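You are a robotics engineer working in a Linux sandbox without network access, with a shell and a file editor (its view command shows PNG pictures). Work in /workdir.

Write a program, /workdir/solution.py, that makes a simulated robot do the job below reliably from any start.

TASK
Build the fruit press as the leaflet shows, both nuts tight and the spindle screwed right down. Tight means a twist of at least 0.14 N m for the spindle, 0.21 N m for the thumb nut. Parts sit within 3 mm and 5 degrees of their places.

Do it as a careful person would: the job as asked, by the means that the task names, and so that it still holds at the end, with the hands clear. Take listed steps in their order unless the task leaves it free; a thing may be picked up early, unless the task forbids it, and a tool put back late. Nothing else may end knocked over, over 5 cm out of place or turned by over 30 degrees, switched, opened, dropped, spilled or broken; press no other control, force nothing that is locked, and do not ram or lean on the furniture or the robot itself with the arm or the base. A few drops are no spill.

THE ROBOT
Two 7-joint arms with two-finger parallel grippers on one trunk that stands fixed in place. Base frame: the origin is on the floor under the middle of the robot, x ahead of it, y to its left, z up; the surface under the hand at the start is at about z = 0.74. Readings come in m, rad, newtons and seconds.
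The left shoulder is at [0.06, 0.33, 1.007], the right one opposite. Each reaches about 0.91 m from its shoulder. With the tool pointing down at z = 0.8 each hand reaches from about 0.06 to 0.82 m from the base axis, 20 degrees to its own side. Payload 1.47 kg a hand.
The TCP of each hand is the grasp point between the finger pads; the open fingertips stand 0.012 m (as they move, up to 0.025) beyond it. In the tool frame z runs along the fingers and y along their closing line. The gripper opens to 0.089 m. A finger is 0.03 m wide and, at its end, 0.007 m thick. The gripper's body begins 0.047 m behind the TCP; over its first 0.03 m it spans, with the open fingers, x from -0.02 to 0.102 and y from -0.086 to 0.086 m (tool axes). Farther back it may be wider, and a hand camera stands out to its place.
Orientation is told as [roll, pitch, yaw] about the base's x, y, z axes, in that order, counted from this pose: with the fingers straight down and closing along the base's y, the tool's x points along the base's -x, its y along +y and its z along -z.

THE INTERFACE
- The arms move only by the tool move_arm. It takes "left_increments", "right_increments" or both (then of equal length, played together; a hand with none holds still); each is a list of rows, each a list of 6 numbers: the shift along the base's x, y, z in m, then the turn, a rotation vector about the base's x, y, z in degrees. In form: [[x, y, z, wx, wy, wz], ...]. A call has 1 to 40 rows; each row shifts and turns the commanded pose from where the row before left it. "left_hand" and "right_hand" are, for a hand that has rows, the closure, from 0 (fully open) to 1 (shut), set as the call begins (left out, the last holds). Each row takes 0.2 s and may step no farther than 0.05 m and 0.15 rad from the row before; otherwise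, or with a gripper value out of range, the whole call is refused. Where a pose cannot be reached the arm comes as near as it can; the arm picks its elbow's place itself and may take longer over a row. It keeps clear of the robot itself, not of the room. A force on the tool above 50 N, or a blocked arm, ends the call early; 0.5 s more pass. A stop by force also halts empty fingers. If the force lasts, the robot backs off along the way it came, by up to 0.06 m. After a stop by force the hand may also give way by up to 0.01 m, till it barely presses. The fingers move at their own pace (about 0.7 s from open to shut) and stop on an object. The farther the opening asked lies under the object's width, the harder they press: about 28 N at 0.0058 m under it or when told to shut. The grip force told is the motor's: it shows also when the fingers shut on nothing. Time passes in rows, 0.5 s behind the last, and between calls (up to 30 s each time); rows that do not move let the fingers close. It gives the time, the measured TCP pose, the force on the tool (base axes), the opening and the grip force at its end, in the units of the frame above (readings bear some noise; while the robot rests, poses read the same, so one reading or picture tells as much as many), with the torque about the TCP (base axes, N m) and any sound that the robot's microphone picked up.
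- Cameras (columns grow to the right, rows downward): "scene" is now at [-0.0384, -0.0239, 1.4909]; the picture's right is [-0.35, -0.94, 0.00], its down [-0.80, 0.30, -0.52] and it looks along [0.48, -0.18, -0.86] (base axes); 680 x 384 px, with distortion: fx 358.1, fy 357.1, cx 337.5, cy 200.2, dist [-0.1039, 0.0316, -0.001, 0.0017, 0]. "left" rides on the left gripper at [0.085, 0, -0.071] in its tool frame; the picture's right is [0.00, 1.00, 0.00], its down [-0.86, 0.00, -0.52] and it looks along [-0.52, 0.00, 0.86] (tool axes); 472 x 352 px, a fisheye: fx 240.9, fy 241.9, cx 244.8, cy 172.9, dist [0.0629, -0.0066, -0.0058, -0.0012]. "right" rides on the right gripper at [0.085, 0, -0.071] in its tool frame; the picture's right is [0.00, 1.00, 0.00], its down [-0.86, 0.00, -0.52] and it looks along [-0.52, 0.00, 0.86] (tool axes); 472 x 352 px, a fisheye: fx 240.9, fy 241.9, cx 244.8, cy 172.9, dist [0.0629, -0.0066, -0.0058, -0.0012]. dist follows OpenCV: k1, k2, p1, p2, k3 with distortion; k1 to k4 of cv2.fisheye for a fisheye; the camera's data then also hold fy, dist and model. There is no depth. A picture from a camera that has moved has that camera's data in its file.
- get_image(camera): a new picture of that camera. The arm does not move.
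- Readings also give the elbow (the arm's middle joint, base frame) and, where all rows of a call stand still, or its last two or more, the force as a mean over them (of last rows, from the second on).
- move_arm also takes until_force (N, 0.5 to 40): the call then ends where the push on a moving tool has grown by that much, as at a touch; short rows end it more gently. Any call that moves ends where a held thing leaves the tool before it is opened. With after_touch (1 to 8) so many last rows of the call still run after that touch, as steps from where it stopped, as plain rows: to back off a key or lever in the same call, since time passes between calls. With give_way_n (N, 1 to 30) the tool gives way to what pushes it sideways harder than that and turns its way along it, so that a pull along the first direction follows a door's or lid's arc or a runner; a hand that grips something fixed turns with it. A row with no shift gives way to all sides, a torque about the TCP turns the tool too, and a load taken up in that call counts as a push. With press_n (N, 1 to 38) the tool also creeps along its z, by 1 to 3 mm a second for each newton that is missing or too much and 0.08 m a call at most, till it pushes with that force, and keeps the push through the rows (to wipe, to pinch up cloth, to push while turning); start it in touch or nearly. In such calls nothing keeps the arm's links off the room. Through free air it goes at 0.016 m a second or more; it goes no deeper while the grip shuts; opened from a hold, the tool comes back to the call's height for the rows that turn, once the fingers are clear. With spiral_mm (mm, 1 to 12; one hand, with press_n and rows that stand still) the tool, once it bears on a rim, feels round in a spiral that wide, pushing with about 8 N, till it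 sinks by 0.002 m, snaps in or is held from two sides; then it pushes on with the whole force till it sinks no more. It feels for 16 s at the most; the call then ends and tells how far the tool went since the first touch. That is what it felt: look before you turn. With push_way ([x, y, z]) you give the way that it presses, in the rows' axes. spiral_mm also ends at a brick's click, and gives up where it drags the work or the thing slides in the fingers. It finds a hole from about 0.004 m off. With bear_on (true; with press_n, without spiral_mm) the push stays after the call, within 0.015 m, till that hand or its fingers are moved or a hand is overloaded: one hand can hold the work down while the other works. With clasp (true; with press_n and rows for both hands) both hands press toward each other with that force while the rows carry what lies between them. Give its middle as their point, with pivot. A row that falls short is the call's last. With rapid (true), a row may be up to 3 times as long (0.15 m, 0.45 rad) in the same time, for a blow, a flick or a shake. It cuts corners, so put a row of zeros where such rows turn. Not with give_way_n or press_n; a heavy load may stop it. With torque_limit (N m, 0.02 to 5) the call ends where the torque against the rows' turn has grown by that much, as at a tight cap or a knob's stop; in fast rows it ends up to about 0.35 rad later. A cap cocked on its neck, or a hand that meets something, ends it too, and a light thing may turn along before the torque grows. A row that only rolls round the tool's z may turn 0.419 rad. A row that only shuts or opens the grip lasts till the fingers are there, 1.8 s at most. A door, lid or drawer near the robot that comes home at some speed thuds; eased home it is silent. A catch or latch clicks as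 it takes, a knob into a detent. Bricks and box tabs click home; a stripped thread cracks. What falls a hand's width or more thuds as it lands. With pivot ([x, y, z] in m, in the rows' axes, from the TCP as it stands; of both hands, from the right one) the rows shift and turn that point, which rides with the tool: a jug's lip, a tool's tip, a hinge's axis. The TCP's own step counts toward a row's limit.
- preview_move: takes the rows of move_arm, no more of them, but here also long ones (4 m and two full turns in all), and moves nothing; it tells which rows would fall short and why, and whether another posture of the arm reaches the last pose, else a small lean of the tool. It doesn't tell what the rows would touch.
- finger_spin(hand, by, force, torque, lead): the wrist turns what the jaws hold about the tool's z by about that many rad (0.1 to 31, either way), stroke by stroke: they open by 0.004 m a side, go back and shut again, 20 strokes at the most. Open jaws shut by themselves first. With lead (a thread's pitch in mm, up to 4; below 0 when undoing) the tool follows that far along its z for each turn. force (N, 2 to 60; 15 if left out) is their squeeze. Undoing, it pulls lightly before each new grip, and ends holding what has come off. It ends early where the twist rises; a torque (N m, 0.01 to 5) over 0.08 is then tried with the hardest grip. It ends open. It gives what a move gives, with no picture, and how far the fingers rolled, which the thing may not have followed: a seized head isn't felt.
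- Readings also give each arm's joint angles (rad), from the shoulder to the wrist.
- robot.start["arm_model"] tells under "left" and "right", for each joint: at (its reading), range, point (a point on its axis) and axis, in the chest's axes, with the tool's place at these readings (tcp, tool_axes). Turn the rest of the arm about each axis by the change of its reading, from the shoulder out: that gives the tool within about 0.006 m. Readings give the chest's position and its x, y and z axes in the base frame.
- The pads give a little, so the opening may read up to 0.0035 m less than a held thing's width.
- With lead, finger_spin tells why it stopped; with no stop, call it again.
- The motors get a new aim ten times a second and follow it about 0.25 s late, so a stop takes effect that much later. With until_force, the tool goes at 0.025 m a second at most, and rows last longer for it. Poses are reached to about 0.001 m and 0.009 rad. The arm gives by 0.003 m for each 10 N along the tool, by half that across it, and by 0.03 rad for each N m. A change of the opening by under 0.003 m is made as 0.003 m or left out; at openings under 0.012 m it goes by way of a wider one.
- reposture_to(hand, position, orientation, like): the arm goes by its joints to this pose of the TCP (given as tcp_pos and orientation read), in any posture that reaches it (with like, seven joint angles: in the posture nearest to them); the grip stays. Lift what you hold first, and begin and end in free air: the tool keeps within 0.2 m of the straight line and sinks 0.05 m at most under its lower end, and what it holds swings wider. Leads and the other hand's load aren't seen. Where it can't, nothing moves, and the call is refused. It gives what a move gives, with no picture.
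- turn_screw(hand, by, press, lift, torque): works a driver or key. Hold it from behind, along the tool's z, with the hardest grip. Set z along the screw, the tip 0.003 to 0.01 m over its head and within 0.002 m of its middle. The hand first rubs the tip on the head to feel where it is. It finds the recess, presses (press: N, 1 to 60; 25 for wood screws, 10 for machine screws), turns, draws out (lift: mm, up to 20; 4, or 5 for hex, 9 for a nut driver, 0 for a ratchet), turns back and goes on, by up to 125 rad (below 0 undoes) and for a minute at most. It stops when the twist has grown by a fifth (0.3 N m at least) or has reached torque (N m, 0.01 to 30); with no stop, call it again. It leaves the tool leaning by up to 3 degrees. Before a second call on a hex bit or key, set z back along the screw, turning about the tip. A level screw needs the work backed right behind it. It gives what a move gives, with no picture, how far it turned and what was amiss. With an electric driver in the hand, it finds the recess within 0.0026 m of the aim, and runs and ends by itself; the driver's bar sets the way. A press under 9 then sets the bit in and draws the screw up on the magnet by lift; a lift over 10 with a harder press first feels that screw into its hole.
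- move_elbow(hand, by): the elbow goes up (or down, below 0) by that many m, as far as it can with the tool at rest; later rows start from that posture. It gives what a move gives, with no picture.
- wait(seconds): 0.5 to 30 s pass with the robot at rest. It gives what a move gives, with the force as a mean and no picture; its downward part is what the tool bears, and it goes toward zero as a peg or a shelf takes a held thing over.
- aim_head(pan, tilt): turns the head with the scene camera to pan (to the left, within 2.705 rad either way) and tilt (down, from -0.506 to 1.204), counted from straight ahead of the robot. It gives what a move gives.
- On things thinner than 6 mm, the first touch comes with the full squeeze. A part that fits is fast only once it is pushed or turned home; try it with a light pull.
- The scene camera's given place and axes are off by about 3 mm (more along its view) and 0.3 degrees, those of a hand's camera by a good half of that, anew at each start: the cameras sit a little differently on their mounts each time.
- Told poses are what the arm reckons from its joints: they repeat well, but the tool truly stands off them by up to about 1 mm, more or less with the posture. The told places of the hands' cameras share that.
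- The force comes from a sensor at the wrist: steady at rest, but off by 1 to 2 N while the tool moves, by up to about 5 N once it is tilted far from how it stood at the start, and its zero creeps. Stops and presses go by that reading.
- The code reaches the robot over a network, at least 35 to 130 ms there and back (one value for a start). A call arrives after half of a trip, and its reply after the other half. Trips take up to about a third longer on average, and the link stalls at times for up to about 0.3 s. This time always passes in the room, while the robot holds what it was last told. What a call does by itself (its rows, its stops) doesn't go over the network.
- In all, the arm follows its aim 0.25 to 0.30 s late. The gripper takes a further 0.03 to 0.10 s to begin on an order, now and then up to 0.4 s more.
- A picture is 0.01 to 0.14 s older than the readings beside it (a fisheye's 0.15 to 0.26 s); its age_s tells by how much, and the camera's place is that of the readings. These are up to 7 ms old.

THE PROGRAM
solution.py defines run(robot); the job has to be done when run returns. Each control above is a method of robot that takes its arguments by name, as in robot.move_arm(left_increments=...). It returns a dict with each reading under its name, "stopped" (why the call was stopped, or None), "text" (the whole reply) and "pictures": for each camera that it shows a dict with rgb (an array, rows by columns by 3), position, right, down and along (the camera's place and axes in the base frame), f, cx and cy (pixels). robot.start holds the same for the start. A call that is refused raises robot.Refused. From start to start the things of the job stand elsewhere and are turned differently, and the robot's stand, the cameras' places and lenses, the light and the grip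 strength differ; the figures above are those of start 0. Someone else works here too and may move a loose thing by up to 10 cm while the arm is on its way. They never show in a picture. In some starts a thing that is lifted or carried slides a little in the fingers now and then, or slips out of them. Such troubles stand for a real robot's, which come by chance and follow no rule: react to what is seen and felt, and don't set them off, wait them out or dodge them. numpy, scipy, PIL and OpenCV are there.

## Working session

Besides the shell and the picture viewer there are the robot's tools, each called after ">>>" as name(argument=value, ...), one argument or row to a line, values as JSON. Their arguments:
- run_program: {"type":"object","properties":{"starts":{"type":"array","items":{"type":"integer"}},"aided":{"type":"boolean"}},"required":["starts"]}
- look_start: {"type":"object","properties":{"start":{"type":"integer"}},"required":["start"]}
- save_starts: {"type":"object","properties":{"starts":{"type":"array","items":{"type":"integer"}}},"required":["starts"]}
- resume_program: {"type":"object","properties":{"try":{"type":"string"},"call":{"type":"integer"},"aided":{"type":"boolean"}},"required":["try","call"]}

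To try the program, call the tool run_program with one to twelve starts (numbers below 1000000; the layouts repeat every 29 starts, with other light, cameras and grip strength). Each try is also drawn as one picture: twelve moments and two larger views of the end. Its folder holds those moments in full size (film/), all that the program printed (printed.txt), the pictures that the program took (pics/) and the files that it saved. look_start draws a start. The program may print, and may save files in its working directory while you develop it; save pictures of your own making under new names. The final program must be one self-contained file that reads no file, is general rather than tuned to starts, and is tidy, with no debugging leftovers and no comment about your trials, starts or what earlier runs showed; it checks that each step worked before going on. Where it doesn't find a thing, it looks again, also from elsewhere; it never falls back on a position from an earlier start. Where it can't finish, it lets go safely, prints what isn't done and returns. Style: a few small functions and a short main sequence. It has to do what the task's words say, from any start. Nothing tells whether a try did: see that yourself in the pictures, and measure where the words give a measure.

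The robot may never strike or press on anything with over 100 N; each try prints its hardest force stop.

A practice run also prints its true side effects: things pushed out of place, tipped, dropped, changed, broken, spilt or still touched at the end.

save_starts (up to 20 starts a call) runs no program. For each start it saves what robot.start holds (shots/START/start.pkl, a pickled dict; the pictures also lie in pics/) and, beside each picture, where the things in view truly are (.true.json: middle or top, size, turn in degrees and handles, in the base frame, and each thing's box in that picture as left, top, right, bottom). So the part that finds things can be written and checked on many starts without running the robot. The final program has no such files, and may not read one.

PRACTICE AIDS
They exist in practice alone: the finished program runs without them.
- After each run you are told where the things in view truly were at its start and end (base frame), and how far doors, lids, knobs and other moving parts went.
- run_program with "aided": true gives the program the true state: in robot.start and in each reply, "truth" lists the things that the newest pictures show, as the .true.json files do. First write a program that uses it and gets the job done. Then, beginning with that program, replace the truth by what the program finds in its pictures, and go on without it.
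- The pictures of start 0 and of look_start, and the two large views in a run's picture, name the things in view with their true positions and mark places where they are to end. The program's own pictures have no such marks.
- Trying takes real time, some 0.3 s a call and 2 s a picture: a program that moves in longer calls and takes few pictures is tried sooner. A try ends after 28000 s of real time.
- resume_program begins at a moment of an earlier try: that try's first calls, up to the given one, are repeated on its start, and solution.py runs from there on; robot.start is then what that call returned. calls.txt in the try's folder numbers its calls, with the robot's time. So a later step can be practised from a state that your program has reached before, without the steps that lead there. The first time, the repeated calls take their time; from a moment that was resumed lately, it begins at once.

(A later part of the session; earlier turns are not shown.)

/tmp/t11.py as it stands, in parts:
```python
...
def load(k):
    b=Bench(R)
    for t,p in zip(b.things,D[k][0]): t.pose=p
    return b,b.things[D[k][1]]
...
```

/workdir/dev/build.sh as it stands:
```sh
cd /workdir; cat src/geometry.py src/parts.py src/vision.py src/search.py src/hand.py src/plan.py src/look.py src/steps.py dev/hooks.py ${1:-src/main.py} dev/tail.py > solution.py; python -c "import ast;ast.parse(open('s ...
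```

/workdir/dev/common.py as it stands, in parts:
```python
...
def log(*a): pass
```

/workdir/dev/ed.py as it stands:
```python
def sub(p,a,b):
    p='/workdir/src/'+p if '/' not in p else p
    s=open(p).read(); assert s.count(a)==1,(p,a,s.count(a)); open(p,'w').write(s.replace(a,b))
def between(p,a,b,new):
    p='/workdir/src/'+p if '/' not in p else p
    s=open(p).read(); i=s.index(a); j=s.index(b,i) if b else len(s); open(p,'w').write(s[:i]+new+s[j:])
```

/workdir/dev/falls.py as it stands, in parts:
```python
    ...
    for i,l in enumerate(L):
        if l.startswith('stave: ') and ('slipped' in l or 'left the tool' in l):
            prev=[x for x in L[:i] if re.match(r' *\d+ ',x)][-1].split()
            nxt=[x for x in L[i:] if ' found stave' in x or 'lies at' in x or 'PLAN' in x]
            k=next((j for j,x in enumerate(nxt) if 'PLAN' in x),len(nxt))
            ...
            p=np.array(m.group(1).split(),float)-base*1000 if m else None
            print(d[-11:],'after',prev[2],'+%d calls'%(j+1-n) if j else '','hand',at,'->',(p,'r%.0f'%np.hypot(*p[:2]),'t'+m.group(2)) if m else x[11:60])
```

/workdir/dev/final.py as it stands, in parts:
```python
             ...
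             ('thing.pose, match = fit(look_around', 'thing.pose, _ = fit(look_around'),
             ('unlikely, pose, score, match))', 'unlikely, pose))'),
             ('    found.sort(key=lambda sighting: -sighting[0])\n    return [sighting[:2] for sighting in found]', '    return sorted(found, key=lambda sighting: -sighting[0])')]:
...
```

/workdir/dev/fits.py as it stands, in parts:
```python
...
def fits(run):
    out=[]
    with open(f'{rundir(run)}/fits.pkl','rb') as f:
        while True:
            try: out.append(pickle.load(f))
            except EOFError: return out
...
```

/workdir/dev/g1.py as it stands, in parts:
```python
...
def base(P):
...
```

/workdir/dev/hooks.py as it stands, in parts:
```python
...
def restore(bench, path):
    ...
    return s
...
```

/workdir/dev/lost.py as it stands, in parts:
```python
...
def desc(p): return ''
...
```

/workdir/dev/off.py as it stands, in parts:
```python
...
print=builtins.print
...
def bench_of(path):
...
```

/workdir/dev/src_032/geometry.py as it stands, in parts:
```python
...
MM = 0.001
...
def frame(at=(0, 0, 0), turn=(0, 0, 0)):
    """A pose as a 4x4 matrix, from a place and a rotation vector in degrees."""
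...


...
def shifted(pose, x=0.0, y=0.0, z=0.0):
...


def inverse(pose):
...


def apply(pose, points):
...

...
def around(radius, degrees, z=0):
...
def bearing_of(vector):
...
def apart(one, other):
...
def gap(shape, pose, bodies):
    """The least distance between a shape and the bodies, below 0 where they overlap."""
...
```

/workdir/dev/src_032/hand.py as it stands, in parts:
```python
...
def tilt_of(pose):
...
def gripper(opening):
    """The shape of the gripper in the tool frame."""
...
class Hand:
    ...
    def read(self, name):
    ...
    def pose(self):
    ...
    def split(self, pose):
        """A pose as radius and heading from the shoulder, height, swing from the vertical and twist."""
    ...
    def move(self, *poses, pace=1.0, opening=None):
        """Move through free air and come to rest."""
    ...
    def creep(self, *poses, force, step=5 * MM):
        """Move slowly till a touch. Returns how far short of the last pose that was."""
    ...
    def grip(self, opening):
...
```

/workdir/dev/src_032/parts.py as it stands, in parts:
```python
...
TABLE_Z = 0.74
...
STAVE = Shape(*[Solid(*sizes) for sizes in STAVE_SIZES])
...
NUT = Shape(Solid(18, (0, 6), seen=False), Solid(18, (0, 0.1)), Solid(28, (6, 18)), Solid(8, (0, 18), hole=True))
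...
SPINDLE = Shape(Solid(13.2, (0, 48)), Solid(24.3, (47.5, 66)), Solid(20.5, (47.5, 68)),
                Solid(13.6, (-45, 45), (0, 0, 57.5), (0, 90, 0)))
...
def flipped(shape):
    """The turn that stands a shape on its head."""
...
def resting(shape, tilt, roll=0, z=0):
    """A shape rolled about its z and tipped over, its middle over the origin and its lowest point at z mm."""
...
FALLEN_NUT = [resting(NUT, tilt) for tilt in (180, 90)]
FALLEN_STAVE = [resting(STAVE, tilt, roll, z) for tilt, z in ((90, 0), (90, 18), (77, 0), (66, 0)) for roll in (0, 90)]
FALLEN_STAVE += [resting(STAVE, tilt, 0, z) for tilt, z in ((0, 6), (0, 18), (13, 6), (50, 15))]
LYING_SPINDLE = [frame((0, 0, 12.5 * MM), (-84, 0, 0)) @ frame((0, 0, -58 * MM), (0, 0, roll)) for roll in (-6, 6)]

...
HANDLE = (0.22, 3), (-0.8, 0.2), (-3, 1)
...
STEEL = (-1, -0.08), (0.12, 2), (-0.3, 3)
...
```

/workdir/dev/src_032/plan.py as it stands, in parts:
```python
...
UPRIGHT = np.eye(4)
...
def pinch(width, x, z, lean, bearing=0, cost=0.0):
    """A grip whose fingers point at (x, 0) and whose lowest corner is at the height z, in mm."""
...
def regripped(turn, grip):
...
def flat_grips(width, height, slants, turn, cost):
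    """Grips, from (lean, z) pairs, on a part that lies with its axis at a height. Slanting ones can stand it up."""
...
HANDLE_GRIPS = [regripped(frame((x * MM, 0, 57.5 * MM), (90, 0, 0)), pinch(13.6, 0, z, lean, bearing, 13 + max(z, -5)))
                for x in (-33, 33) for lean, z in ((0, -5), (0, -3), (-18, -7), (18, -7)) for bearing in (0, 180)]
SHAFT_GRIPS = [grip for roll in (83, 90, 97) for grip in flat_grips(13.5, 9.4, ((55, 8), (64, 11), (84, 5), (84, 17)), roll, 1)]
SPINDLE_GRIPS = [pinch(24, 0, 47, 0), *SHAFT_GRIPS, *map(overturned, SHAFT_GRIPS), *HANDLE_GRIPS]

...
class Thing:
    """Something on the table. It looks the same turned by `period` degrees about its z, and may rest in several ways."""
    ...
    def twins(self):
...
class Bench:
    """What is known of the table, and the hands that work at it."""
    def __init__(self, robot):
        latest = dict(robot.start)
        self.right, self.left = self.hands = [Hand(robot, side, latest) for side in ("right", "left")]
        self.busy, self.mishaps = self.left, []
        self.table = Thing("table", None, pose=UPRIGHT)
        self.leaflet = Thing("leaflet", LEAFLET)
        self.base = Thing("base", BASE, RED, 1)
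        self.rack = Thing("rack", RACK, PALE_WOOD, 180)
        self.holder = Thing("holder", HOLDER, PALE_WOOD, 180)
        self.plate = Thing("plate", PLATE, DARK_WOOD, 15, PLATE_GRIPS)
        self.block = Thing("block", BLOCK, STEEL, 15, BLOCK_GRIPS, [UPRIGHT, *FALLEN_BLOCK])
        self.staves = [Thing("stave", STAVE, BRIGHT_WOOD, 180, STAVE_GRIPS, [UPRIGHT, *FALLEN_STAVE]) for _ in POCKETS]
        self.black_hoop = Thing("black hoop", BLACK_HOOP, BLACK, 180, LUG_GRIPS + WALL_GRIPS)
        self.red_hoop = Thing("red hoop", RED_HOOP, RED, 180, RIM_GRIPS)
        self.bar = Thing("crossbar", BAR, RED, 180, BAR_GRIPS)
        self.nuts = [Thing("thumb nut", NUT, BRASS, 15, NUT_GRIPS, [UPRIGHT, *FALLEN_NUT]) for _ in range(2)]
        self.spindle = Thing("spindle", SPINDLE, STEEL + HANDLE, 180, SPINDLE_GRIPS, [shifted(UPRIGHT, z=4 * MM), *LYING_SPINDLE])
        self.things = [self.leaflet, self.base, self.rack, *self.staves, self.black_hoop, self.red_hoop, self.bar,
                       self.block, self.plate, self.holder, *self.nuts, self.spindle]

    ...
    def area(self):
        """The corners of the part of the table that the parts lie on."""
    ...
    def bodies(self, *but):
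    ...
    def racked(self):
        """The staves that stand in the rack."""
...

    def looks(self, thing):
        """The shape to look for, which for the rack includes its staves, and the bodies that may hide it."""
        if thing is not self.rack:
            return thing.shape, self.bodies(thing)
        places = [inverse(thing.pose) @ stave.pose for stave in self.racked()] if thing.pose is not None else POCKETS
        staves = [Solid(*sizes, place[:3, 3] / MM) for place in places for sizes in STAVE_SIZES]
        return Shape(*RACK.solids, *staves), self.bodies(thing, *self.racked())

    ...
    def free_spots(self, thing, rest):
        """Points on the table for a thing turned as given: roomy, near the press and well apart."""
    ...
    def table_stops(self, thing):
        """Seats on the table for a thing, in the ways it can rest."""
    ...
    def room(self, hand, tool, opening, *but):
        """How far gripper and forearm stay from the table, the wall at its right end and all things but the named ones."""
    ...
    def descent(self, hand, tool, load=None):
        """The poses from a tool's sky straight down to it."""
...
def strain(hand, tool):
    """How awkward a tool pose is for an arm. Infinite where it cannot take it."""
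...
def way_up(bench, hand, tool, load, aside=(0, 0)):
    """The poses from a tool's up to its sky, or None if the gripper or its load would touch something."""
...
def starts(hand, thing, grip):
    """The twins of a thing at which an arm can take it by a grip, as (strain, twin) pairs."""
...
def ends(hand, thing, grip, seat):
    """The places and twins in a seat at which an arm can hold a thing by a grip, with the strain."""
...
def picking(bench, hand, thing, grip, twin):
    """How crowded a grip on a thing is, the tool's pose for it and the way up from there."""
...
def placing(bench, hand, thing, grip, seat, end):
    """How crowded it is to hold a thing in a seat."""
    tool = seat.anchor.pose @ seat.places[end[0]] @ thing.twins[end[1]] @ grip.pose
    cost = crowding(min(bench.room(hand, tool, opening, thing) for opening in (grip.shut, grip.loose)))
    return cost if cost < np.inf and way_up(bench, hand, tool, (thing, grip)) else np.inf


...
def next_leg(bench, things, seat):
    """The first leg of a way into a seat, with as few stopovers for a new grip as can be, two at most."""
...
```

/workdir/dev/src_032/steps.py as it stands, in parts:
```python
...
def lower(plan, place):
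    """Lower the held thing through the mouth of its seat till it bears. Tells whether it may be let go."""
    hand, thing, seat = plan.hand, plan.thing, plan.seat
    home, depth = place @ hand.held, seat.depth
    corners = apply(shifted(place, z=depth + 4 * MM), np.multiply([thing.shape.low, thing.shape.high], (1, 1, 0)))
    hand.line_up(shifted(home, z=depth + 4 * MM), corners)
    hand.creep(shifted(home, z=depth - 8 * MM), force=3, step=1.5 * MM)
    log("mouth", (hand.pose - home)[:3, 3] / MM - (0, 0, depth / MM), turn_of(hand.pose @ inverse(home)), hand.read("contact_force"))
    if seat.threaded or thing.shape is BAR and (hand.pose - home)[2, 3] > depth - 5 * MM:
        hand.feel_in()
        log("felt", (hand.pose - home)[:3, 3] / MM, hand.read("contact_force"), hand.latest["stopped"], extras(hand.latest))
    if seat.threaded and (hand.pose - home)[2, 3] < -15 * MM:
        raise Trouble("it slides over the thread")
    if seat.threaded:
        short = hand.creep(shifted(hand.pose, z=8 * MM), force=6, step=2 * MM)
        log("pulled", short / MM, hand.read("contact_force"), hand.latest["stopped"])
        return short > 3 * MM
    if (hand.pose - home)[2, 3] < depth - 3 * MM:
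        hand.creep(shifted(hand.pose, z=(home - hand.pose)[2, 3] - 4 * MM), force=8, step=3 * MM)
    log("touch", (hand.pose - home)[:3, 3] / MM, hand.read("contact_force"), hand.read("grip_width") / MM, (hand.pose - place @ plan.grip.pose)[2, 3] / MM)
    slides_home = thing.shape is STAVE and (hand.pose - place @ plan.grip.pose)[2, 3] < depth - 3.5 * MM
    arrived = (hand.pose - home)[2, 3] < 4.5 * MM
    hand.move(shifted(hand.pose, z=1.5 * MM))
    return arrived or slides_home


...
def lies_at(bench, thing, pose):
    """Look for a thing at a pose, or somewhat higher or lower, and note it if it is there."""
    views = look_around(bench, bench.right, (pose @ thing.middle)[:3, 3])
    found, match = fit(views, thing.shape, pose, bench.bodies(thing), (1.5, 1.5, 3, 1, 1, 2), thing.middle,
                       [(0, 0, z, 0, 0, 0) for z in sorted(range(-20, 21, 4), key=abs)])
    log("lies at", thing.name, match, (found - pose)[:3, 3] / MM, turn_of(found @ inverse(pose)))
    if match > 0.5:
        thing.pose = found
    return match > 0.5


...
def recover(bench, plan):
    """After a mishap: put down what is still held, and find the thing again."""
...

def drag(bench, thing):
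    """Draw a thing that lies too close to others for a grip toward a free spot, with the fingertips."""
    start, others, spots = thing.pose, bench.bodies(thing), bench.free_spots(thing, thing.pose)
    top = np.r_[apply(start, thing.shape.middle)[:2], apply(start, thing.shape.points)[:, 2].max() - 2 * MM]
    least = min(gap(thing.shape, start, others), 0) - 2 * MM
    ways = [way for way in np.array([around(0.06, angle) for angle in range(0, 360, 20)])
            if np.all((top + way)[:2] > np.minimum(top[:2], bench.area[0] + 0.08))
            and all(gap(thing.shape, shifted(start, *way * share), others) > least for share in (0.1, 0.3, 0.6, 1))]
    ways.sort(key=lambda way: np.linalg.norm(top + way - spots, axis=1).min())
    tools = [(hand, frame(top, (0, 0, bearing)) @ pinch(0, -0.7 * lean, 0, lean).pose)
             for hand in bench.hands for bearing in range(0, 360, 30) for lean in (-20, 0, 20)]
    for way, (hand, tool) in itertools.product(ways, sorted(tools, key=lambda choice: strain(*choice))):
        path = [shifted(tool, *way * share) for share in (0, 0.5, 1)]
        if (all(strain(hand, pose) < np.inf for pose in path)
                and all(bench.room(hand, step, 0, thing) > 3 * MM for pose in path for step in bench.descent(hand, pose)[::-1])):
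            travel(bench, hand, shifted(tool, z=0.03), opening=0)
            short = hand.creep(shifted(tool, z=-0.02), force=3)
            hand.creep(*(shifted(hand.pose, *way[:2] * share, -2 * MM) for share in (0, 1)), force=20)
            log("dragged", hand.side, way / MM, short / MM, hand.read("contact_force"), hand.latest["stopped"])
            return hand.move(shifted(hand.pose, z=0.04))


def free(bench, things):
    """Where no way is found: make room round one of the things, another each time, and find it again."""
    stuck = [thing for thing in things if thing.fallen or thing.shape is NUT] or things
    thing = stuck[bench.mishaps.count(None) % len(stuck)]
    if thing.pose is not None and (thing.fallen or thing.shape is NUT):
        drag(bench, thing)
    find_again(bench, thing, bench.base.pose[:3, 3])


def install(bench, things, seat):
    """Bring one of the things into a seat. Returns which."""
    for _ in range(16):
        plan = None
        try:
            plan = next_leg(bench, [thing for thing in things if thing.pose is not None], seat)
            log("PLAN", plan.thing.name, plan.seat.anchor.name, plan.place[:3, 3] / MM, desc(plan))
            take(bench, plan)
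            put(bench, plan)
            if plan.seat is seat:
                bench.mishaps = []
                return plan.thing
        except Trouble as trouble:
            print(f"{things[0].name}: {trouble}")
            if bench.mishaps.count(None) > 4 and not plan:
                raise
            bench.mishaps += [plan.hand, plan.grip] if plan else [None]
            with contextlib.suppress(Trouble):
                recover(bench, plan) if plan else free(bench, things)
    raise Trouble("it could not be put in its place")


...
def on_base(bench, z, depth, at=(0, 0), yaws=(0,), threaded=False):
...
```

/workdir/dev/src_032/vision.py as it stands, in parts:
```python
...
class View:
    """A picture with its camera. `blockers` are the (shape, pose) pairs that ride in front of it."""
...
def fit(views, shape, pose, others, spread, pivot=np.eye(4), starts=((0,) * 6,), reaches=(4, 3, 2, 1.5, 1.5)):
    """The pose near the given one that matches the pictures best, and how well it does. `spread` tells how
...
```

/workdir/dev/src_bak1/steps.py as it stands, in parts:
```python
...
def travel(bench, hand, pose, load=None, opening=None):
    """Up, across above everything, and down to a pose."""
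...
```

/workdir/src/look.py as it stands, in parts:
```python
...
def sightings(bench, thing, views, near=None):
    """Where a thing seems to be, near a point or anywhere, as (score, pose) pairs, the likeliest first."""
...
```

```bash
cd /workdir; cat > dev/near.py <<'E'
import sys; sys.path.insert(0,'/workdir/dev')
from off import *
ORDER=(0, 30, 90, 270, 60, 330, 300, 120, 150, 180, 210, 240)
def state(run,n):
    b=bench_of(run+'/state_survey.pkl')
    b.plate.pose=b.base.pose@frame((0,0,.034)); b.block.pose=b.base.pose@frame((0,0,.048))
    loose=sorted(b.staves,key=lambda s:-np.linalg.norm(s.pose[:3,3]-b.right.shoulder))
    for a,s in zip(ORDER[:n],loose): s.pose=b.base.pose@frame(around(.055,a,.034),(0,0,a+90))
    a=ORDER[n]
    return b,loose[n],on_base(b,34,16,around(55,a)[:2],[a+90])
if __name__=='__main__':
    b,s,seat=state('032_start60',11)
    F=[]
    with open('/workdir/runs/032_start60/fits.pkl','rb') as f:
        while True:
            try: F.append(pickle.load(f))
            except EOFError: break
    F=[f for f in F if f['shape']=='STAVE' and max(f['views'])==612 and abs(f['pose'][2,2])<0.1]
    f=max(F,key=lambda f:(np.linalg.norm(apply(f['pose'],STAVE.middle)-[.56242,-.08592,.74657])<.0006,f['match']))
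    s.pose=f['pose']; print(s.pose, gap(STAVE,s.pose,b.bodies(s)))
    start,others=s.pose,b.bodies(s)
    least = min(gap(STAVE, start, others), 0) - 2 * MM
    print([a for a in range(0,360,20) if all(gap(STAVE, shifted(start, *np.array(around(.06,a)) * share), others) > least for share in (0.1, 0.3, 0.6, 1))])
    top = np.r_[apply(start, STAVE.middle)[:2], apply(start, STAVE.points)[:, 2].max() - 2 * MM]
    for hand in b.hands:
      for lean in (-40,-20,0,20,40):
        print(hand.side,lean,[(br,round(min(b.room(hand,q,0,s) for q in b.descent(hand,t))*1000)) for br in range(0,360,30) if strain(hand,t:=frame(top, (0, 0, br)) @ pinch(0, -0.7 * lean, 0, lean).pose)<np.inf])
    print(b.leaflet.pose)
E
sh dev/build.sh; cd /tmp; python /workdir/dev/near.py
```

```text
[[-0.91  0.   -0.41  0.58]
 [-0.41 -0.06  0.91 -0.14]
 [-0.02  1.    0.05  0.74]
 [ 0.    0.    0.    1.  ]] 0.011752048157947642
[0, 200, 220, 240, 260, 280, 300, 320, 340]
right -40 [(0, -29), (30, -34), (60, -27), (90, -26), (120, -7), (150, -5), (180, -6), (240, -7), (270, -3), (300, -15), (330, -37)]
right -20 [(0, -19), (30, -20), (60, -19), (90, -16), (120, -14), (150, -4), (240, -6), (270, -11), (300, -15), (330, -20)]
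right 0 [(0, -13), (30, -15), (60, -11), (90, -15), (120, -15), (150, -12), (180, -7), (240, -11), (270, -15), (300, -15), (330, -12)]
right 20 [(0, -4), (30, -4), (60, -5), (90, -11), (120, -15), (150, -20), (180, -19), (240, -19), (270, -16), (300, -14), (330, -4)]
right 40 [(0, -6), (60, -7), (90, -3), (120, -15), (150, -37), (180, -29), (240, -27), (270, -26), (300, -7), (330, -5)]
left -40 [(0, -29), (30, -34), (60, -27), (240, -7), (270, -3), (300, -15), (330, -37)]
left -20 [(0, -19), (30, -20), (60, -19), (90, -16), (210, -7), (240, -6), (270, -11), (300, -15), (330, -20)]
left 0 [(0, -13), (30, -15), (60, -11), (90, -15), (180, -7), (210, -18), (240, -11), (270, -15), (300, -15), (330, -12)]
left 20 [(30, -4), (60, -5), (90, -11), (180, -19), (210, -20), (240, -19), (270, -16)]
left 40 [(60, -7), (90, -3), (120, -15), (180, -29), (210, -34), (240, -27)]
[[ 1.   -0.02  0.    0.71]
 [ 0.02  1.    0.   -0.2 ]
 [ 0.    0.    1.    0.74]
 [ 0.    0.    0.    1.  ]]
```

```bash
cd /workdir; sed -e "s/l.startswith('stave: ')/re.match('[a-z ]+: ',l) and not l.startswith('stave')/; s/' found stave' in x/' found ' in x/; s/print(d\[-11:\],/print(d[-11:],l.split(':')[0],/" dev/falls.py > dev/falls2.py; python dev/falls2.py | grep -v 029_ | sed 's/array//; s/after //' | cut -c1-130
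```

```text
/020_start6 spindle gripped +1 calls hand [ 178. -394.  271.] -> (([  63., -589.,   12.]), 'r593', 't90')
/023_start1 crossbar gripped +2 calls hand [-93.  -6. 261.] -> (([-130.,  129.,    9.]), 'r183', 't0')
024_start11 plate gripped +1 calls hand [  20. -457.  128.] ->  lies at plate 0.66 [-1.2   0.03 -2.79] [-0.45 -0
024_start11 block gripped +1 calls hand [ 142. -442.  276.] -> (([ 137., -546.,   22.]), 'r563', 't91')
024_start12 spindle gripped +1 calls hand [ -30. -178.  146.] -> (([ -19., -199.,   11.]), 'r200', 't88')
024_start12 spindle in +1 calls hand [ 141. -211.  104.] -> (([ 122., -300.,   12.]), 'r324', 't90')
024_start17 block gripped +1 calls hand [  74. -477.  232.] -> (([  21., -402.,   23.]), 'r403', 't91')
024_start18 plate gripped +1 calls hand [ 125. -347.  140.] ->  lies at plate 0.55 [ 0.51  3.05 -2.64] [-1.07 -1
026_start26 spindle gripped +1 calls hand [-121.   91.  271.] -> (([-212.,    6.,   40.]), 'r212', 't3')
026_start28 spindle gripped +1 calls hand [ 180. -103.  129.] -> (([ 164., -124.,   11.]), 'r206', 't85')
026_start28 spindle gripped +1 calls hand [ 166. -124.  111.] -> (([ 165., -144.,   11.]), 'r219', 't85')
027_start25 black hoop gripped +1 calls hand [-109.  418.  184.] -> (([-91., 366.,  12.]), 'r377', 't0')
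027_start25 thumb nut gripped +1 calls hand [ -65. -356.  260.] -> (([-127., -510.,   11.]), 'r525', 't180')
027_start25 thumb nut gripped +1 calls hand [-137. -506.  105.] -> (([-127., -510.,   11.]), 'r525', 't0')
027_start26 plate gripped +1 calls hand [  34. -452.  254.] -> (([  34., -458.,   22.]), 'r459', 't0')
027_start26 black hoop gripped +1 calls hand [-109.  355.  115.] -> (([-89., 274.,  11.]), 'r288', 't0')
027_start26 thumb nut gripped +1 calls hand [-161. -456.  104.] -> (([-160., -456.,   10.]), 'r483', 't0')
027_start27 thumb nut gripped +1 calls hand [ -47. -340.  254.] -> (([ -44., -344.,   10.]), 'r347', 't0')
027_start28 block gripped +2 calls hand [  88. -312.  354.] -> (([  70., -403.,   67.]), 'r409', 't0')
027_start28 thumb nut gripped +2 calls hand [  -0. -102.  260.] -> (([   6., -165.,   11.]), 'r165', 't0')
030_start17 block gripped +1 calls hand [  73. -477.  227.] -> (([  74., -479.,   65.]), 'r484', 't0')
030_start17 block gripped +1 calls hand [  60. -474.  273.] -> (([ 147., -410.,   24.]), 'r436', 't89')
030_start18 spindle gripped +1 calls hand [  27. -204.  165.] -> (([ -18., -144.,   12.]), 'r145', 't84')
030_start25 plate gripped +1 calls hand [ -43. -470.  275.] -> (([ -40., -469.,   22.]), 'r470', 't0')
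030_start25 block gripped +1 calls hand [ 210. -388.  205.] -> (([ 211., -386.,   66.]), 'r440', 't0')
030_start25 black hoop gripped +1 calls hand [-143.  325.  364.] -> (([-110.,  266.,   11.]), 'r288', 't0')
032_start61 red hoop gripped +1 calls hand [  77. -255.  134.] -> (([ 105., -211.,   11.]), 'r236', 't0')
032_start67 spindle gripped +1 calls hand [ -84. -117.  117.] -> (([-108., -106.,   12.]), 'r151', 't84')
```

```bash
cd /workdir; cat > /tmp/e1.py <<'E'
import sys; sys.path.insert(0,'/workdir/dev')
from ed import *
sub('steps.py','''        short = hand.creep(shifted(hand.pose, z=8 * MM), force=6, step=2 * MM)
''','''        short = hand.creep(shifted(hand.pose, z=15 * MM), force=6, step=2 * MM)
''')
sub('steps.py','''        return short > 3 * MM
''','''        return short > 11 * MM
''')
between('steps.py','def drag(bench, thing):','def free(bench','''def drag(bench, hand, tool, way):
    """Set the fingertips on a thing and draw it along."""
    travel(bench, hand, shifted(tool, z=0.03), opening=0)
    short = hand.creep(shifted(tool, z=-0.02), force=3)
    hand.creep(*(shifted(hand.pose, *way[:2] * share, -2 * MM) for share in (0, 1)), force=20)
    log("dragged", hand.side, way / MM, short / MM, hand.read("contact_force"), hand.latest["stopped"])
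    hand.move(shifted(hand.pose, z=0.02), pace=0.5)


''')
sub('steps.py','''    if thing.pose is not None and (thing.fallen or thing.shape is NUT):
        drag(bench, thing)
''','''    if thing.pose is not None and (thing.fallen or thing.shape is NUT) and (way_out := next(ways_out(bench, thing), None)):
        drag(bench, *way_out)
''')
sub('steps.py','''        plan = None
        try:
            plan = next_leg(bench, [thing for thing in things if thing.pose is not None], seat)
''','''        plan, first = None, bench.strays(things) if bench.mishaps.count(None) % 3 < 2 else []
        try:
            plan = next_leg(bench, first or [thing for thing in things if thing.pose is not None], seat)
''')
sub('steps.py','''recover(bench, plan) if plan else free(bench, things)''','''recover(bench, plan) if plan else free(bench, first or things)''')
sub('steps.py','''    """Bring one of the things into a seat. Returns which."""''','''    """Bring one of the things into a seat, if possible one that lies in the way. Returns which."""''')
sub('plan.py','''    def looks(self, thing):''','''    def strays(self, things):
        """Those of the things that have come to lie on or beside the press."""
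        return [thing for thing in things if thing.pose is not None and thing not in self.racked()
                and np.linalg.norm((thing.pose @ thing.middle - self.base.pose)[:2, 3]) < 0.15]

    def looks(self, thing):''')
sub('plan.py','''    return cost if cost < np.inf and way_up(bench, hand, tool, (thing, grip)) else np.inf
''','''    vacant = cost < np.inf and gap(thing.shape, tool @ inverse(grip.pose), bench.bodies(thing, seat.anchor)) > -4 * MM
    return cost if vacant and way_up(bench, hand, tool, (thing, grip)) else np.inf
''')
open('/workdir/src/plan.py','a').write('''

def ways_out(bench, thing):
    """Ways to draw a thing toward a free spot with the fingertips, as (hand, tool pose, shift)."""
    start, others, spots = thing.pose, bench.bodies(thing), bench.free_spots(thing, thing.pose)
    middle, least = apply(start, thing.shape.middle), min(gap(thing.shape, start, others), 0) - 2 * MM
    ways = [way for way in np.array([around(0.06, bearing_of(start[:3, 2]) + angle) for angle in range(0, 360, 15)])
            if np.all((middle + way)[:2] > np.minimum(middle[:2], bench.area[0] + 0.08))
            and all(gap(thing.shape, shifted(start, *way * share), others) > least for share in (0.1, 0.3, 0.6, 1))]
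    ways.sort(key=lambda way: np.linalg.norm(middle + way - spots, axis=1).min())

    def clear(hand, tool):
        return strain(hand, tool) < np.inf and all(bench.room(hand, pose, 0, thing) > 2 * MM for pose in bench.descent(hand, tool)[::-1])

    for along in (0, -0.75, 0.75):
        top = middle + start[:3, 2] * along * thing.shape.radius + (0, 0, 5 * MM)
        tools = [(hand, frame(top, (0, 0, bearing)) @ pinch(0, -13 * np.sign(lean), 0, lean).pose)
                 for hand in bench.hands for bearing in range(0, 360, 15) for lean in range(-45, 46, 15)]
        tools = sorted((choice for choice in tools if clear(*choice)), key=lambda choice: strain(*choice))
        for way, (hand, tool) in itertools.product(ways, tools[:20]):
            if all(clear(hand, shifted(tool, *way * share)) for share in (1, 0.7, 0.35)):
                yield hand, tool, way
''')
sub('parts.py','''FALLEN_STAVE = [resting(STAVE, tilt, roll, z) for tilt, z in ((90, 0), (90, 18), (77, 0), (66, 0)) for roll in (0, 90)]
FALLEN_STAVE += [resting(STAVE, tilt, 0, z) for tilt, z in ((0, 6), (0, 18), (13, 6), (50, 15))]
''','''FALLEN_STAVE = [resting(STAVE, tilt, roll, z) for tilt, z in ((90, 0), (90, 18), (90, 50), (77, 0), (66, 0)) for roll in (0, 90)]
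FALLEN_STAVE += [resting(STAVE, tilt, 0, z) for tilt, z in ((0, 6), (0, 18), (0, 34), (13, 6), (13, 42), (50, 15))]
''')
sub('plan.py','''SPINDLE_GRIPS = [pinch(24, 0, 47, 0), *SHAFT_GRIPS, *map(overturned, SHAFT_GRIPS), *HANDLE_GRIPS]''',
'''TIP_GRIPS = [regripped(flipped(SPINDLE), grip) for grip in flat_grips(13.5, 8, ((45, 40), (55, 45)), 90, 3)]
SPINDLE_GRIPS = [pinch(24, 0, 47, 0), *SHAFT_GRIPS, *map(overturned, SHAFT_GRIPS), *HANDLE_GRIPS, *TIP_GRIPS]''')
sub('plan.py','''        self.spindle = Thing("spindle", SPINDLE, STEEL + HANDLE, 180, SPINDLE_GRIPS, [shifted(UPRIGHT, z=4 * MM), *LYING_SPINDLE])
''','''        self.spindle = Thing("spindle", SPINDLE, STEEL + HANDLE, 180, SPINDLE_GRIPS,
                             [shifted(UPRIGHT, z=4 * MM), *LYING_SPINDLE, flipped(SPINDLE)])
''')
E
python /tmp/e1.py; sh dev/build.sh; cat dev/common.py | head -30; cat > /tmp/c2.py <<'E'
import sys; sys.path.insert(0,'/workdir/dev')
from near import *
def view(run,n):
    d=pickle.load(open(f'/workdir/runs/{run}/v/{n}.pkl','rb')); v=View(d['pic'],d['mount'],[(gripper(round(max(0,d['width']-.0015),3)),d['tool'])]); v.n=n; return v
b=Bench(R); restore(b,'032_start74/state_thumb_nut.pkl'); b.spindle.pose=None
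for ns,near in (([718],(.67,-.11)),([718,720,722,724],(.67,-.11)),([749],(.62,-.37)),([749,751,753,755],(.62,-.37))):
    s=sightings(b,b.spindle,[view('032_start74',n) for n in ns],np.array([*near,.74]))
b.spindle.pose=s[0][1]
print(sim(b,[b.spindle],on_base(b,198,2,yaws=range(0,180,20)))[1])
b,s,seat=state('032_start65',3); s.pose=None
for ns in ([188],[188,190,192,194]):
    t=time.time(); f=sightings(b,s,[view('032_start65',n) for n in ns],np.array([.45,-.11,.74])); print(time.time()-t)
s.pose=f[0][1]; print(s.pose)
t=time.time(); w=next(ways_out(b,s),None); print(w and (w[0].side,w[1],w[2]),time.time()-t)
print(sim(b,[s],seat)[1])
E
cd /tmp; python /tmp/c2.py
```

```text
import sys,pickle,json,glob,time
sys.path.insert(0,'/workdir/dev')
from mont import mont,load
import os
for f in ['geometry','parts','vision','search','hand','plan','look','steps']:
    if os.path.exists(f'/workdir/src/{f}.py'): exec(compile(open(f'/workdir/src/{f}.py').read(),f'/workdir/src/{f}.py','exec'))
np.set_printoptions(precision=4,suppress=True,linewidth=170)
def start(i): return pickle.load(open(f'/workdir/shots/{i}/start.pkl','rb'))
def truth(i):
    th={}
    for c in ['scene','left','right']:
        for t in json.load(open(f'/workdir/shots/{i}/pics/000_{c}.true.json'))['things']: th[(t['name'],tuple(t['centre']))]=t
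    return list(th.values())
def yaw(T): return np.degrees(np.arctan2(T[1,0],T[0,0]))
def draw(v,things,others=(),pad=14,step=2*MM,box=None,size=None,scale=3,name='',full=False,gain=1.3):
    pts=[v.project(apply(pose,v.outline(shape,pose,[*others,*[t for t in things if t[1] is not pose]],step)[0])) for shape,pose in things]
    pts=np.vstack(pts) if pts else np.zeros((0,2))
    h,w=v.image.shape[:2]
    if len(pts)==0 or full: lo,hi=np.array([0,0]),np.array([w,h])
    else: lo=np.maximum(pts.min(0)-pad,0).astype(int); hi=np.minimum(pts.max(0)+pad,(w,h)).astype(int)
    if box is not None: lo,hi=np.array(box[:2]),np.array(box[2:])
    if size: scale=size/max(hi-lo)
    im=np.clip(v.lens['rgb'][lo[1]:hi[1],lo[0]:hi[0],::-1]*float(gain),0,255).astype(np.uint8)
    im=cv2.resize(im,None,fx=scale,fy=scale,interpolation=cv2.INTER_CUBIC)
    for p in (pts-lo+.5)*scale-.5: cv2.circle(im,tuple(np.round(p*16).astype(int)),10 if scale>1.5 else 4,(0,255,0),-1,cv2.LINE_AA,4)
    cv2.putText(im,name,(3,14),0,0.5,(0,255,255),1)
    return im
def survey_views(s):
    d=glob.glob(f'/workdir/runs/*_start{s}/survey.pkl')[0]
    return [View(pic,np.eye(4),[(gripper(FULL_OPENING),tool)]) for pic,tool,j in pickle.load(open(d,'rb'))]
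 601     0s found spindle 1.01+0.79 [ 669.99 -103.48  774.36] t178 0.97+0.43 [ 670.58 -105.71  776.87] t1
 601     0s found spindle 0.98+0.66 [ 669.88 -103.34  774.33] t178 0.59+0.58 [691.44 -94.59 750.68] t83
 601     0s found spindle 0.94+0.71 [ 619.36 -375.77  774.27] t178 0.90+0.41 [ 613.96 -378.62  776.83] t3
 601     0s found spindle 0.94+0.69 [ 619.26 -375.24  774.2 ] t179 0.59+0.54 [ 639.2  -362.53  751.2 ] t86
['NONE 69s']
  30     0s found stave 0.94+0.75 [ 450.35 -121.78  799.73] t89 0.75+0.84 [ 448.12 -112.92  765.78] t76
22.32419776916504
  30     0s found stave 0.89+0.71 [ 451.05 -121.78  799.69] t90 0.57+0.78 [ 450.52 -118.91  799.69] t89
26.988929748535156
[[-0.05  0.99 -0.11  0.46]
 [ 0.    0.11  0.99 -0.18]
 [ 1.    0.05 -0.01  0.8 ]
 [ 0.    0.    0.    1.  ]]
('right', array([[ 0.75, -0.5 , -0.43,  0.45],
       [-0.43, -0.87,  0.25, -0.16],
       [-0.5 ,  0.  , -0.87,  0.83],
       [ 0.  ,  0.  ,  0.  ,  1.  ]]), array([ 0.01, -0.06,  0.  ])) 3.1832807064056396
['NONE 35s']
```

```bash
cat > /tmp/c3.py <<'E'
import sys; sys.path.insert(0,'/workdir/dev')
from near import *
b=Bench(R); restore(b,'032_start74/state_thumb_nut.pkl'); sp=b.spindle
sp.pose=frame((.619,-.375,.74),(0,0,30))@flipped(SPINDLE)
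stops=list(b.table_stops(sp)); print(len(stops))
for g in TIP_GRIPS:
    print(g.pose.round(3))
    h=b.right
    st=starts(h,sp,g); print(st,[picking(b,h,sp,g,t)[0] for _,t in st], [gap(gripper(g.wide), sp.pose@sp.twins[t]@g.pose, [(SPINDLE,sp.pose)]) for _,t in st])
    for stop in stops[:8]:
        print([(round(c,1),placing(b,h,sp,g,stop,e), round((apply(stop.places[0]@sp.twins[e[1]]@g.pose,gripper(g.shut).points)[:,2].min()-TABLE_Z)*1000,1)) for c,e in ends(h,sp,g,stop)],end='')
    print()
E
cd /tmp; python /tmp/c3.py
```

```text
95
[[ 0.    1.    0.   -0.  ]
 [-0.71  0.   -0.71  0.02]
 [-0.71 -0.    0.71 -0.  ]
 [ 0.    0.    0.    1.  ]]
[(np.float64(0.7932487641205319), 0), (np.float64(0.2919914056251058), 1)] [0, inf] [np.float64(0.007400001774666907), np.float64(0.007400001774666851)]
[(np.float64(0.3), inf, np.float64(-8.5))][][][][(np.float64(0.4), inf, np.float64(-8.5))][(np.float64(0.4), inf, np.float64(-8.5))][][(np.float64(0.4), inf, np.float64(-8.5))]
[[ 0.    1.    0.   -0.  ]
 [-0.57  0.   -0.82  0.02]
 [-0.82 -0.    0.57 -0.  ]
 [ 0.    0.    0.    1.  ]]
[(np.float64(0.43272585210888304), 1)] [inf] [np.float64(0.007399999999999891)]
[(np.float64(0.2), inf, np.float64(-1.1))][][][][(np.float64(0.2), inf, np.float64(-1.1))][(np.float64(0.3), inf, np.float64(-1.1))][][(np.float64(0.3), inf, np.float64(-1.1))]
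```

```bash
cd /workdir; cat > /tmp/e1.py <<'E'
import sys; sys.path.insert(0,'/workdir/dev')
from ed import *
between('plan.py','SHAFT_GRIPS = [grip for','@dataclasses.dataclass(eq=False)\nclass Thing','''SHAFT_GRIPS = [grip for roll in (83, 90, 97) for grip in flat_grips(13.5, 9.4, ((55, 8), (64, 11), (84, 5), (84, 17)), roll, 1)]
SHAFT_GRIPS += [regripped(flipped(SPINDLE), grip) for grip in flat_grips(13.5, 8, ((45, 40), (62, 42)), 90, 3)]
SPINDLE_GRIPS = [pinch(24, 0, 47, 0), *SHAFT_GRIPS, *map(overturned, SHAFT_GRIPS), *HANDLE_GRIPS]


''')
E
python /tmp/e1.py; sh dev/build.sh; cat > /tmp/c3.py <<'E'
import sys; sys.path.insert(0,'/workdir/dev')
from near import *
for at,yaw in (((.619,-.375),30),((.67,-.103),-80),((.30,-.30),0),((.55,-.55),60),((.33,-.12),120),((.465,-.43),10)):
    b=Bench(R); restore(b,'032_start74/state_thumb_nut.pkl'); sp=b.spindle
    sp.pose=frame((*at,.74),(0,0,yaw))@flipped(SPINDLE)
    print(at,sim(b,[sp],on_base(b,198,2,yaws=range(0,180,20)))[1])
E
cat > dev/near2.py <<'E'
import sys; sys.path.insert(0,'/workdir/dev')
from near import *
rng=np.random.default_rng(int(sys.argv[1]))
runs=sorted(glob.glob('/workdir/runs/03[02]_*'))
for k in range(int(sys.argv[2])):
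    run=runs[rng.integers(len(runs))].split('/')[-1]; n=int(rng.integers(12)); b,s,seat=state(run,n)
    while True:
        r,a,yaw,roll=rng.uniform(.095,.15),rng.uniform(-40,180),rng.uniform(0,360),90*(rng.random()<.25)
        s.pose=frame(b.base.pose[:3,3]*(1,1,0)+around(r,a,.74),(0,0,yaw))@resting(STAVE,90,roll)
        if 0<gap(STAVE,s.pose,b.bodies(s))<.015: break
    out=[]
    for _ in range(4):
        t=time.time()
        try: p=next_leg(b,[s],seat); out.append('PLAN '+desc(p)); break
        except Trouble: pass
        t1=time.time(); w=next(ways_out(b,s),None)
        if not w: out.append('NO DRAG %.0f'%(time.time()-t1)); break
        out.append('drag %s t%.0f %s (%.0f+%.0fs)'%(w[0].side[0],tilt_of(w[1]),(w[2][:2]*1000).round(),t1-t,time.time()-t1)); s.pose=shifted(s.pose,*w[2])
    print(run,n,'r%.0f a%.0f yaw%.0f roll%d'%(r*1000,a,yaw,roll),' | '.join(out),flush=True)
E
cd /tmp; export OMP_NUM_THREADS=1; (python -u /workdir/dev/near2.py 1 40 > /tmp/n1.txt 2>&1 &); python /tmp/c3.py; timeout 400 python -u /workdir/dev/near2.py 2 40 > /tmp/n2.txt 2>&1; cat /tmp/n1.txt /tmp/n2.txt
```

```text
(0.619, -0.375) ['NONE 77s']
(0.67, -0.103) ['NONE 34s']
(0.3, -0.3) ['NONE 33s']
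(0.55, -0.55) ['NONE 49s']
(0.33, -0.12) ['NONE 91s']
(0.465, -0.43) ['NONE 34s']
Still running in the background as job /tmp/bash_jobs.1000/82319e82d4e7 (pid 9437).
```

```bash
cat > /tmp/c4.py <<'E'
import sys; sys.path.insert(0,'/workdir/dev')
from near import *
b=Bench(R); restore(b,'032_start74/state_thumb_nut.pkl'); sp=b.spindle
sp.pose=frame((.619,-.375,.74),(0,0,30))@flipped(SPINDLE)
stops=list(b.table_stops(sp)); print(len(stops))
for g in SHAFT_GRIPS[-2:]+list(map(overturned,SHAFT_GRIPS[-2:])):
    h=b.right
    st=starts(h,sp,g); print([(round(float(c),1),picking(b,h,sp,g,t)[0]) for c,t in st])
    for stop in stops[:8]:
        for c,e in ends(h,sp,g,stop):
            tool=stop.places[0]@sp.twins[e[1]]@g.pose; P=apply(tool,gripper(g.shut).points); i=P[:,2].argmin()
            print('   ',round(c,1),placing(b,h,sp,g,stop,e), round((P[i,2]-TABLE_Z)*1000,1), gripper(g.shut).points[i]*1000, round(tilt_of(tool)))
E
cd /tmp; python /tmp/c4.py; cat n1.txt n2.txt
```

```text
95
[(0.8, 0), (0.3, inf)]
    0.3 inf -8.5 [ 96.57  13.18 -63.05] 51
    0.4 inf -8.5 [ 96.57  13.18 -63.05] 51
    0.4 inf -8.5 [ 96.57  13.18 -63.05] 51
    0.4 inf -8.5 [ 96.57  13.18 -63.05] 51
[(0.6, inf)]
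    0.2 inf -1.0 [15.   11.4  24.94] 34
    0.2 inf -1.0 [15.   11.4  24.94] 34
    0.3 inf -1.0 [15.   11.4  24.94] 34
    0.3 inf -1.0 [15.   11.4  24.94] 34
[(0.5, 0), (0.3, inf)]
    0.5 inf -0.3 [-15.   -11.4   24.94] 51
    0.4 inf -0.3 [-15.   -11.4   24.94] 51
    0.4 inf -0.3 [-15.   -11.4   24.94] 51
    0.3 inf -0.3 [-15.   -11.4   24.94] 51
    0.4 inf -0.3 [-15.   -11.4   24.94] 51
[(0.5, inf)]
    0.3 inf -1.0 [-15.   -11.4   24.94] 34
    0.2 inf -1.0 [-15.   -11.4   24.94] 34
    0.2 inf -1.0 [-15.   -11.4   24.94] 34
    0.1 inf -1.0 [-15.   -11.4   24.94] 34
    0.2 inf -1.0 [-15.   -11.4   24.94] 34
030_start8 6 r140 a110 yaw283 roll90 PLAN r x-1 z80 lean-45 c6.0 tw122/91 st0.26
032_start60 9 r106 a-22 yaw308 roll0 PLAN r x-0 z70 lean-70 c7.4 tw16/-41 st0.58
032_start70 10 r135 a144 yaw101 roll90 PLAN r x-1 z80 lean-45 c6.0 tw90/71 st0.14
032_start64 7 r148 a130 yaw285 roll0 PLAN r x-0 z40 lean-70 c7.4 tw152/-43 st0.15
032_start65 7 r142 a-13 yaw264 roll90 PLAN r x4 z70 lean-70 c7.4 tw-22/-54 st0.57
032_start74 4 r107 a159 yaw6 roll0 PLAN r x-0 z80 lean-45 c6.0 tw51/99 st0.37
030_start5 11 r102 a-30 yaw63 roll90 PLAN r x4 z40 lean-70 c7.4 tw-40/-68 st0.51
032_start62 6 r109 a18 yaw104 roll90 PLAN r x9 z70 lean-90 c9.0 tw2/31 st0.42
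032_start69 8 r139 a133 yaw330 roll0 PLAN r x-0 z70 lean-70 c7.4 tw16/-46 st0.45
032_start59 8 r99 a-29 yaw76 roll90 PLAN r x9 z70 lean-90 c9.0 tw-26/-63 st0.40
032_start64 11 r140 a163 yaw239 roll90 PLAN r x-1 z80 lean-45 c6.0 tw61/75 st0.15
030_start22 5 r106 a38 yaw196 roll0 drag r t0 [15. 58.] (28+4s) | PLAN r x-0 z10 lean-70 c7.4 tw-90/-16 st0.57
032_start86 1 r106 a-17 yaw142 roll90 PLAN r x-1 z80 lean-45 c6.0 tw34/95 st0.59
032_start70 6 r118 a162 yaw308 roll90 drag l t0 [ 7. 60.] (34+5s) | PLAN l x4 z40 lean-70 c7.4 tw-74/-33 st0.42
030_start18 1 r120 a156 yaw151 roll0 drag r t0 [29. 52.] (30+6s) | PLAN r x0 z40 lean-90 c9.0 tw26/-69 st0.38
030_start19 0 r111 a132 yaw7 roll90 PLAN r x-1 z80 lean-45 c6.0 tw44/82 st0.54
032_start61 3 r124 a40 yaw318 roll90 PLAN r x4 z40 lean-70 c7.4 tw22/-62 st0.62
030_start14 6 r138 a70 yaw81 roll90 PLAN r x9 z70 lean-90 c9.0 tw-33/-115 st0.62
032_start86 10 r99 a-24 yaw25 roll90 PLAN r x1 z80 lean-55 c6.5 tw-57/99 st0.46
030_start15 10 r125 a41 yaw312 roll0 PLAN r x-0 z40 lean-70 c7.4 tw19/79 st0.55
030_start10 7 r107 a37 yaw138 roll90 PLAN l x1 z80 lean-55 c6.5 tw75/96 st0.61
032_start86 0 r95 a7 yaw274 roll90 drag r t0 [ 59. -12.] (33+5s) | PLAN r x4 z10 lean-70 c7.4 tw-8/-51 st0.51
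032_start60 2 r137 a115 yaw311 roll90 PLAN l x1 z80 lean-55 c6.5 tw-74/74 st0.42
032_start74 10 r104 a-23 yaw314 roll0 PLAN r x-0 z80 lean-55 c6.5 tw34/101 st0.59
032_start70 3 r123 a156 yaw279 roll0 PLAN r x-0 z70 lean-70 c7.4 tw130/31 st0.15
032_start71 11 r117 a3 yaw62 roll90 PLAN r x4 z70 lean-70 c7.4 tw-44/-65 st0.58
032_start67 7 r147 a125 yaw207 roll0 PLAN r x-0 z80 lean-55 c6.5 tw51/93 st0.46
030_start17 6 r113 a-29 yaw140 roll0 drag r t30 [49. 35.] (18+1s) | PLAN r x0 z10 lean-90 c9.0 tw41/72 st0.62
032_start67 6 r98 a175 yaw221 roll90 drag l t0 [ 4. 60.] (34+10s) | PLAN r x4 z40 lean-70 c7.4 tw72/-64 st0.32
```

```bash
cd /workdir; pkill -f near2.py; cat > /tmp/e1.py <<'E'
import sys; sys.path.insert(0,'/workdir/dev')
from ed import *
sub('plan.py','''for grip in flat_grips(13.5, 8, ((45, 40), (62, 42)), 90, 3)]''','''for roll in (84, 96) for grip in flat_grips(13.5, 7.5, [(42, 38)], roll, 3)]''')
E
python /tmp/e1.py; sh dev/build.sh; cd /tmp; grep -c . n1.txt n2.txt; grep -h "NO DRAG" n1.txt n2.txt; grep -hv PLAN n1.txt n2.txt; OMP_NUM_THREADS=1 timeout 500 python -u /tmp/c3.py
```

```text
n1.txt:26
n2.txt:5
(0.619, -0.375) ['r x-1 z10 lean-42 c5.4 tw-55/97 st0.60 w14 ->table [ 0.55 -0.49] 8.0s', 'r x0 z8 lean-55 c2.5 tw53/69 st0.53 w14 0.9s']
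(0.67, -0.103) ['l x-1 z10 lean-42 c5.4 tw-120/95 st0.55 w14 ->table [ 0.33 -0.07] 9.8s', 'l x0 z8 lean-55 c2.5 tw47/-14 st0.52 w14 0.6s']
(0.3, -0.3) ['r x-1 z10 lean-42 c5.4 tw51/92 st0.27 w14 ->table [ 0.58 -0.41] 6.8s', 'r x0 z8 lean-55 c2.5 tw46/69 st0.56 w14 1.0s']
(0.55, -0.55) ['NONE 45s']
(0.33, -0.12) ['r x-1 z10 lean-42 c5.4 tw-12/92 st0.47 w14 ->table [ 0.58 -0.41] 6.9s', 'r x0 z8 lean-55 c2.5 tw46/69 st0.56 w14 1.0s']
(0.465, -0.43) ['r x-1 z10 lean-42 c5.4 tw-58/92 st0.44 w14 ->table [ 0.58 -0.41] 6.7s', 'r x0 z8 lean-55 c2.5 tw46/69 st0.56 w14 1.0s']
```

```bash
cat > /tmp/c5.py <<'E'
import sys; sys.path.insert(0,'/workdir/dev')
from near import *
def view(run,n):
    d=pickle.load(open(f'/workdir/runs/{run}/v/{n}.pkl','rb')); v=View(d['pic'],d['mount'],[(gripper(round(max(0,d['width']-.0015),3)),d['tool'])]); v.n=n; return v
S.log=lambda *a:None
for run,n,ns,fallen in (('032_start65',3,[182,184,186],(.451,-.1218,.7997)),('032_start65',3,[190,192,194],None),('032_start60',11,[572,574,576],None)):
    V=[view(run,k) for k in ns]; out=[]
    for i,a in enumerate(ORDER):
        b,s,seat=state(run,n); pose=b.base.pose@frame(around(.055,a,.034),(0,0,a+90))
        t=min(b.staves,key=lambda t:apart(t.pose,pose)) if i<n else s
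        t.pose=None
        m=fit(V,STAVE,pose,b.bodies(t),(1.5,1.5,3,1,1,2),t.middle,[(0,0,z,0,0,0) for z in sorted(range(-20,21,4),key=abs)])[1]
        out.append('%s%d:%.2f'%('+' if i<n else '-',a,m))
    print(run,*out)
    for i,a in list(enumerate(ORDER))[:n:3]:
        b,s,seat=state(run,n); pose=b.base.pose@frame(around(.055,a,.034),(0,0,a+90))
        t=min(b.staves,key=lambda t:apart(t.pose,pose)); t.pose=None
        f=sightings(b,t,V,pose[:3,3]); print('   ',a,[(round(sc,2),round(apart(p@t.middle,pose@t.middle)*1000)) for sc,p in f[:4]])
E
cd /tmp; OMP_NUM_THREADS=1 timeout 560 python -u /tmp/c5.py
```

```text
032_start65 +0:0.84 +30:0.78 +90:0.78 -270:0.43 -60:0.36 -330:0.32 -300:0.44 -120:0.50 -150:0.40 -180:0.41 -210:0.40 -240:0.43
    0 [(1.7, 1), (1.49, 0), (1.38, 13), (1.38, 12)]
032_start65 +0:0.77 +30:0.78 +90:0.84 -270:0.46 -60:0.34 -330:0.23 -300:0.25 -120:0.35 -150:0.49 -180:0.33 -210:0.39 -240:0.32
    0 [(1.67, 1), (1.54, 34), (1.42, 12), (1.27, 16)]
032_start60 +0:0.77 +30:0.78 +90:0.72 +270:0.68 +60:0.74 +330:0.71 +300:0.76 +120:0.80 +150:0.70 +180:0.75 +210:0.78 -240:0.40
    0 [(1.75, 1), (1.73, 98), (1.66, 98), (1.57, 97)]
    270 [(1.73, 156), (1.66, 155), (1.63, 1), (1.57, 155)]
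    300 [(1.73, 135), (1.72, 1), (1.66, 135), (1.57, 134)]
    180 [(1.73, 177), (1.66, 177), (1.57, 176), (1.53, 1)]
```

```bash
cd /workdir; cat > /tmp/e1.py <<'E'
import sys; sys.path.insert(0,'/workdir/dev')
from ed import *
sub('steps.py','''    if match > 0.5:
        thing.pose = found
    return match > 0.5
''','''    if there := match > (0.6 if thing.shape is STAVE else 0.5):
        thing.pose = found
    return there
''')
E
python /tmp/e1.py; sed -i "s/             ('unlikely, pose, score/             ('seen, match = fit(views, shape, stand', 'seen, _ = fit(views, shape, stand'),\n&/" dev/final.py; python dev/final.py; sh dev/build.sh; cp -r src dev/src_033
```

```text
unused in search {'score'}
never called run
1464 lines; longest 149
```

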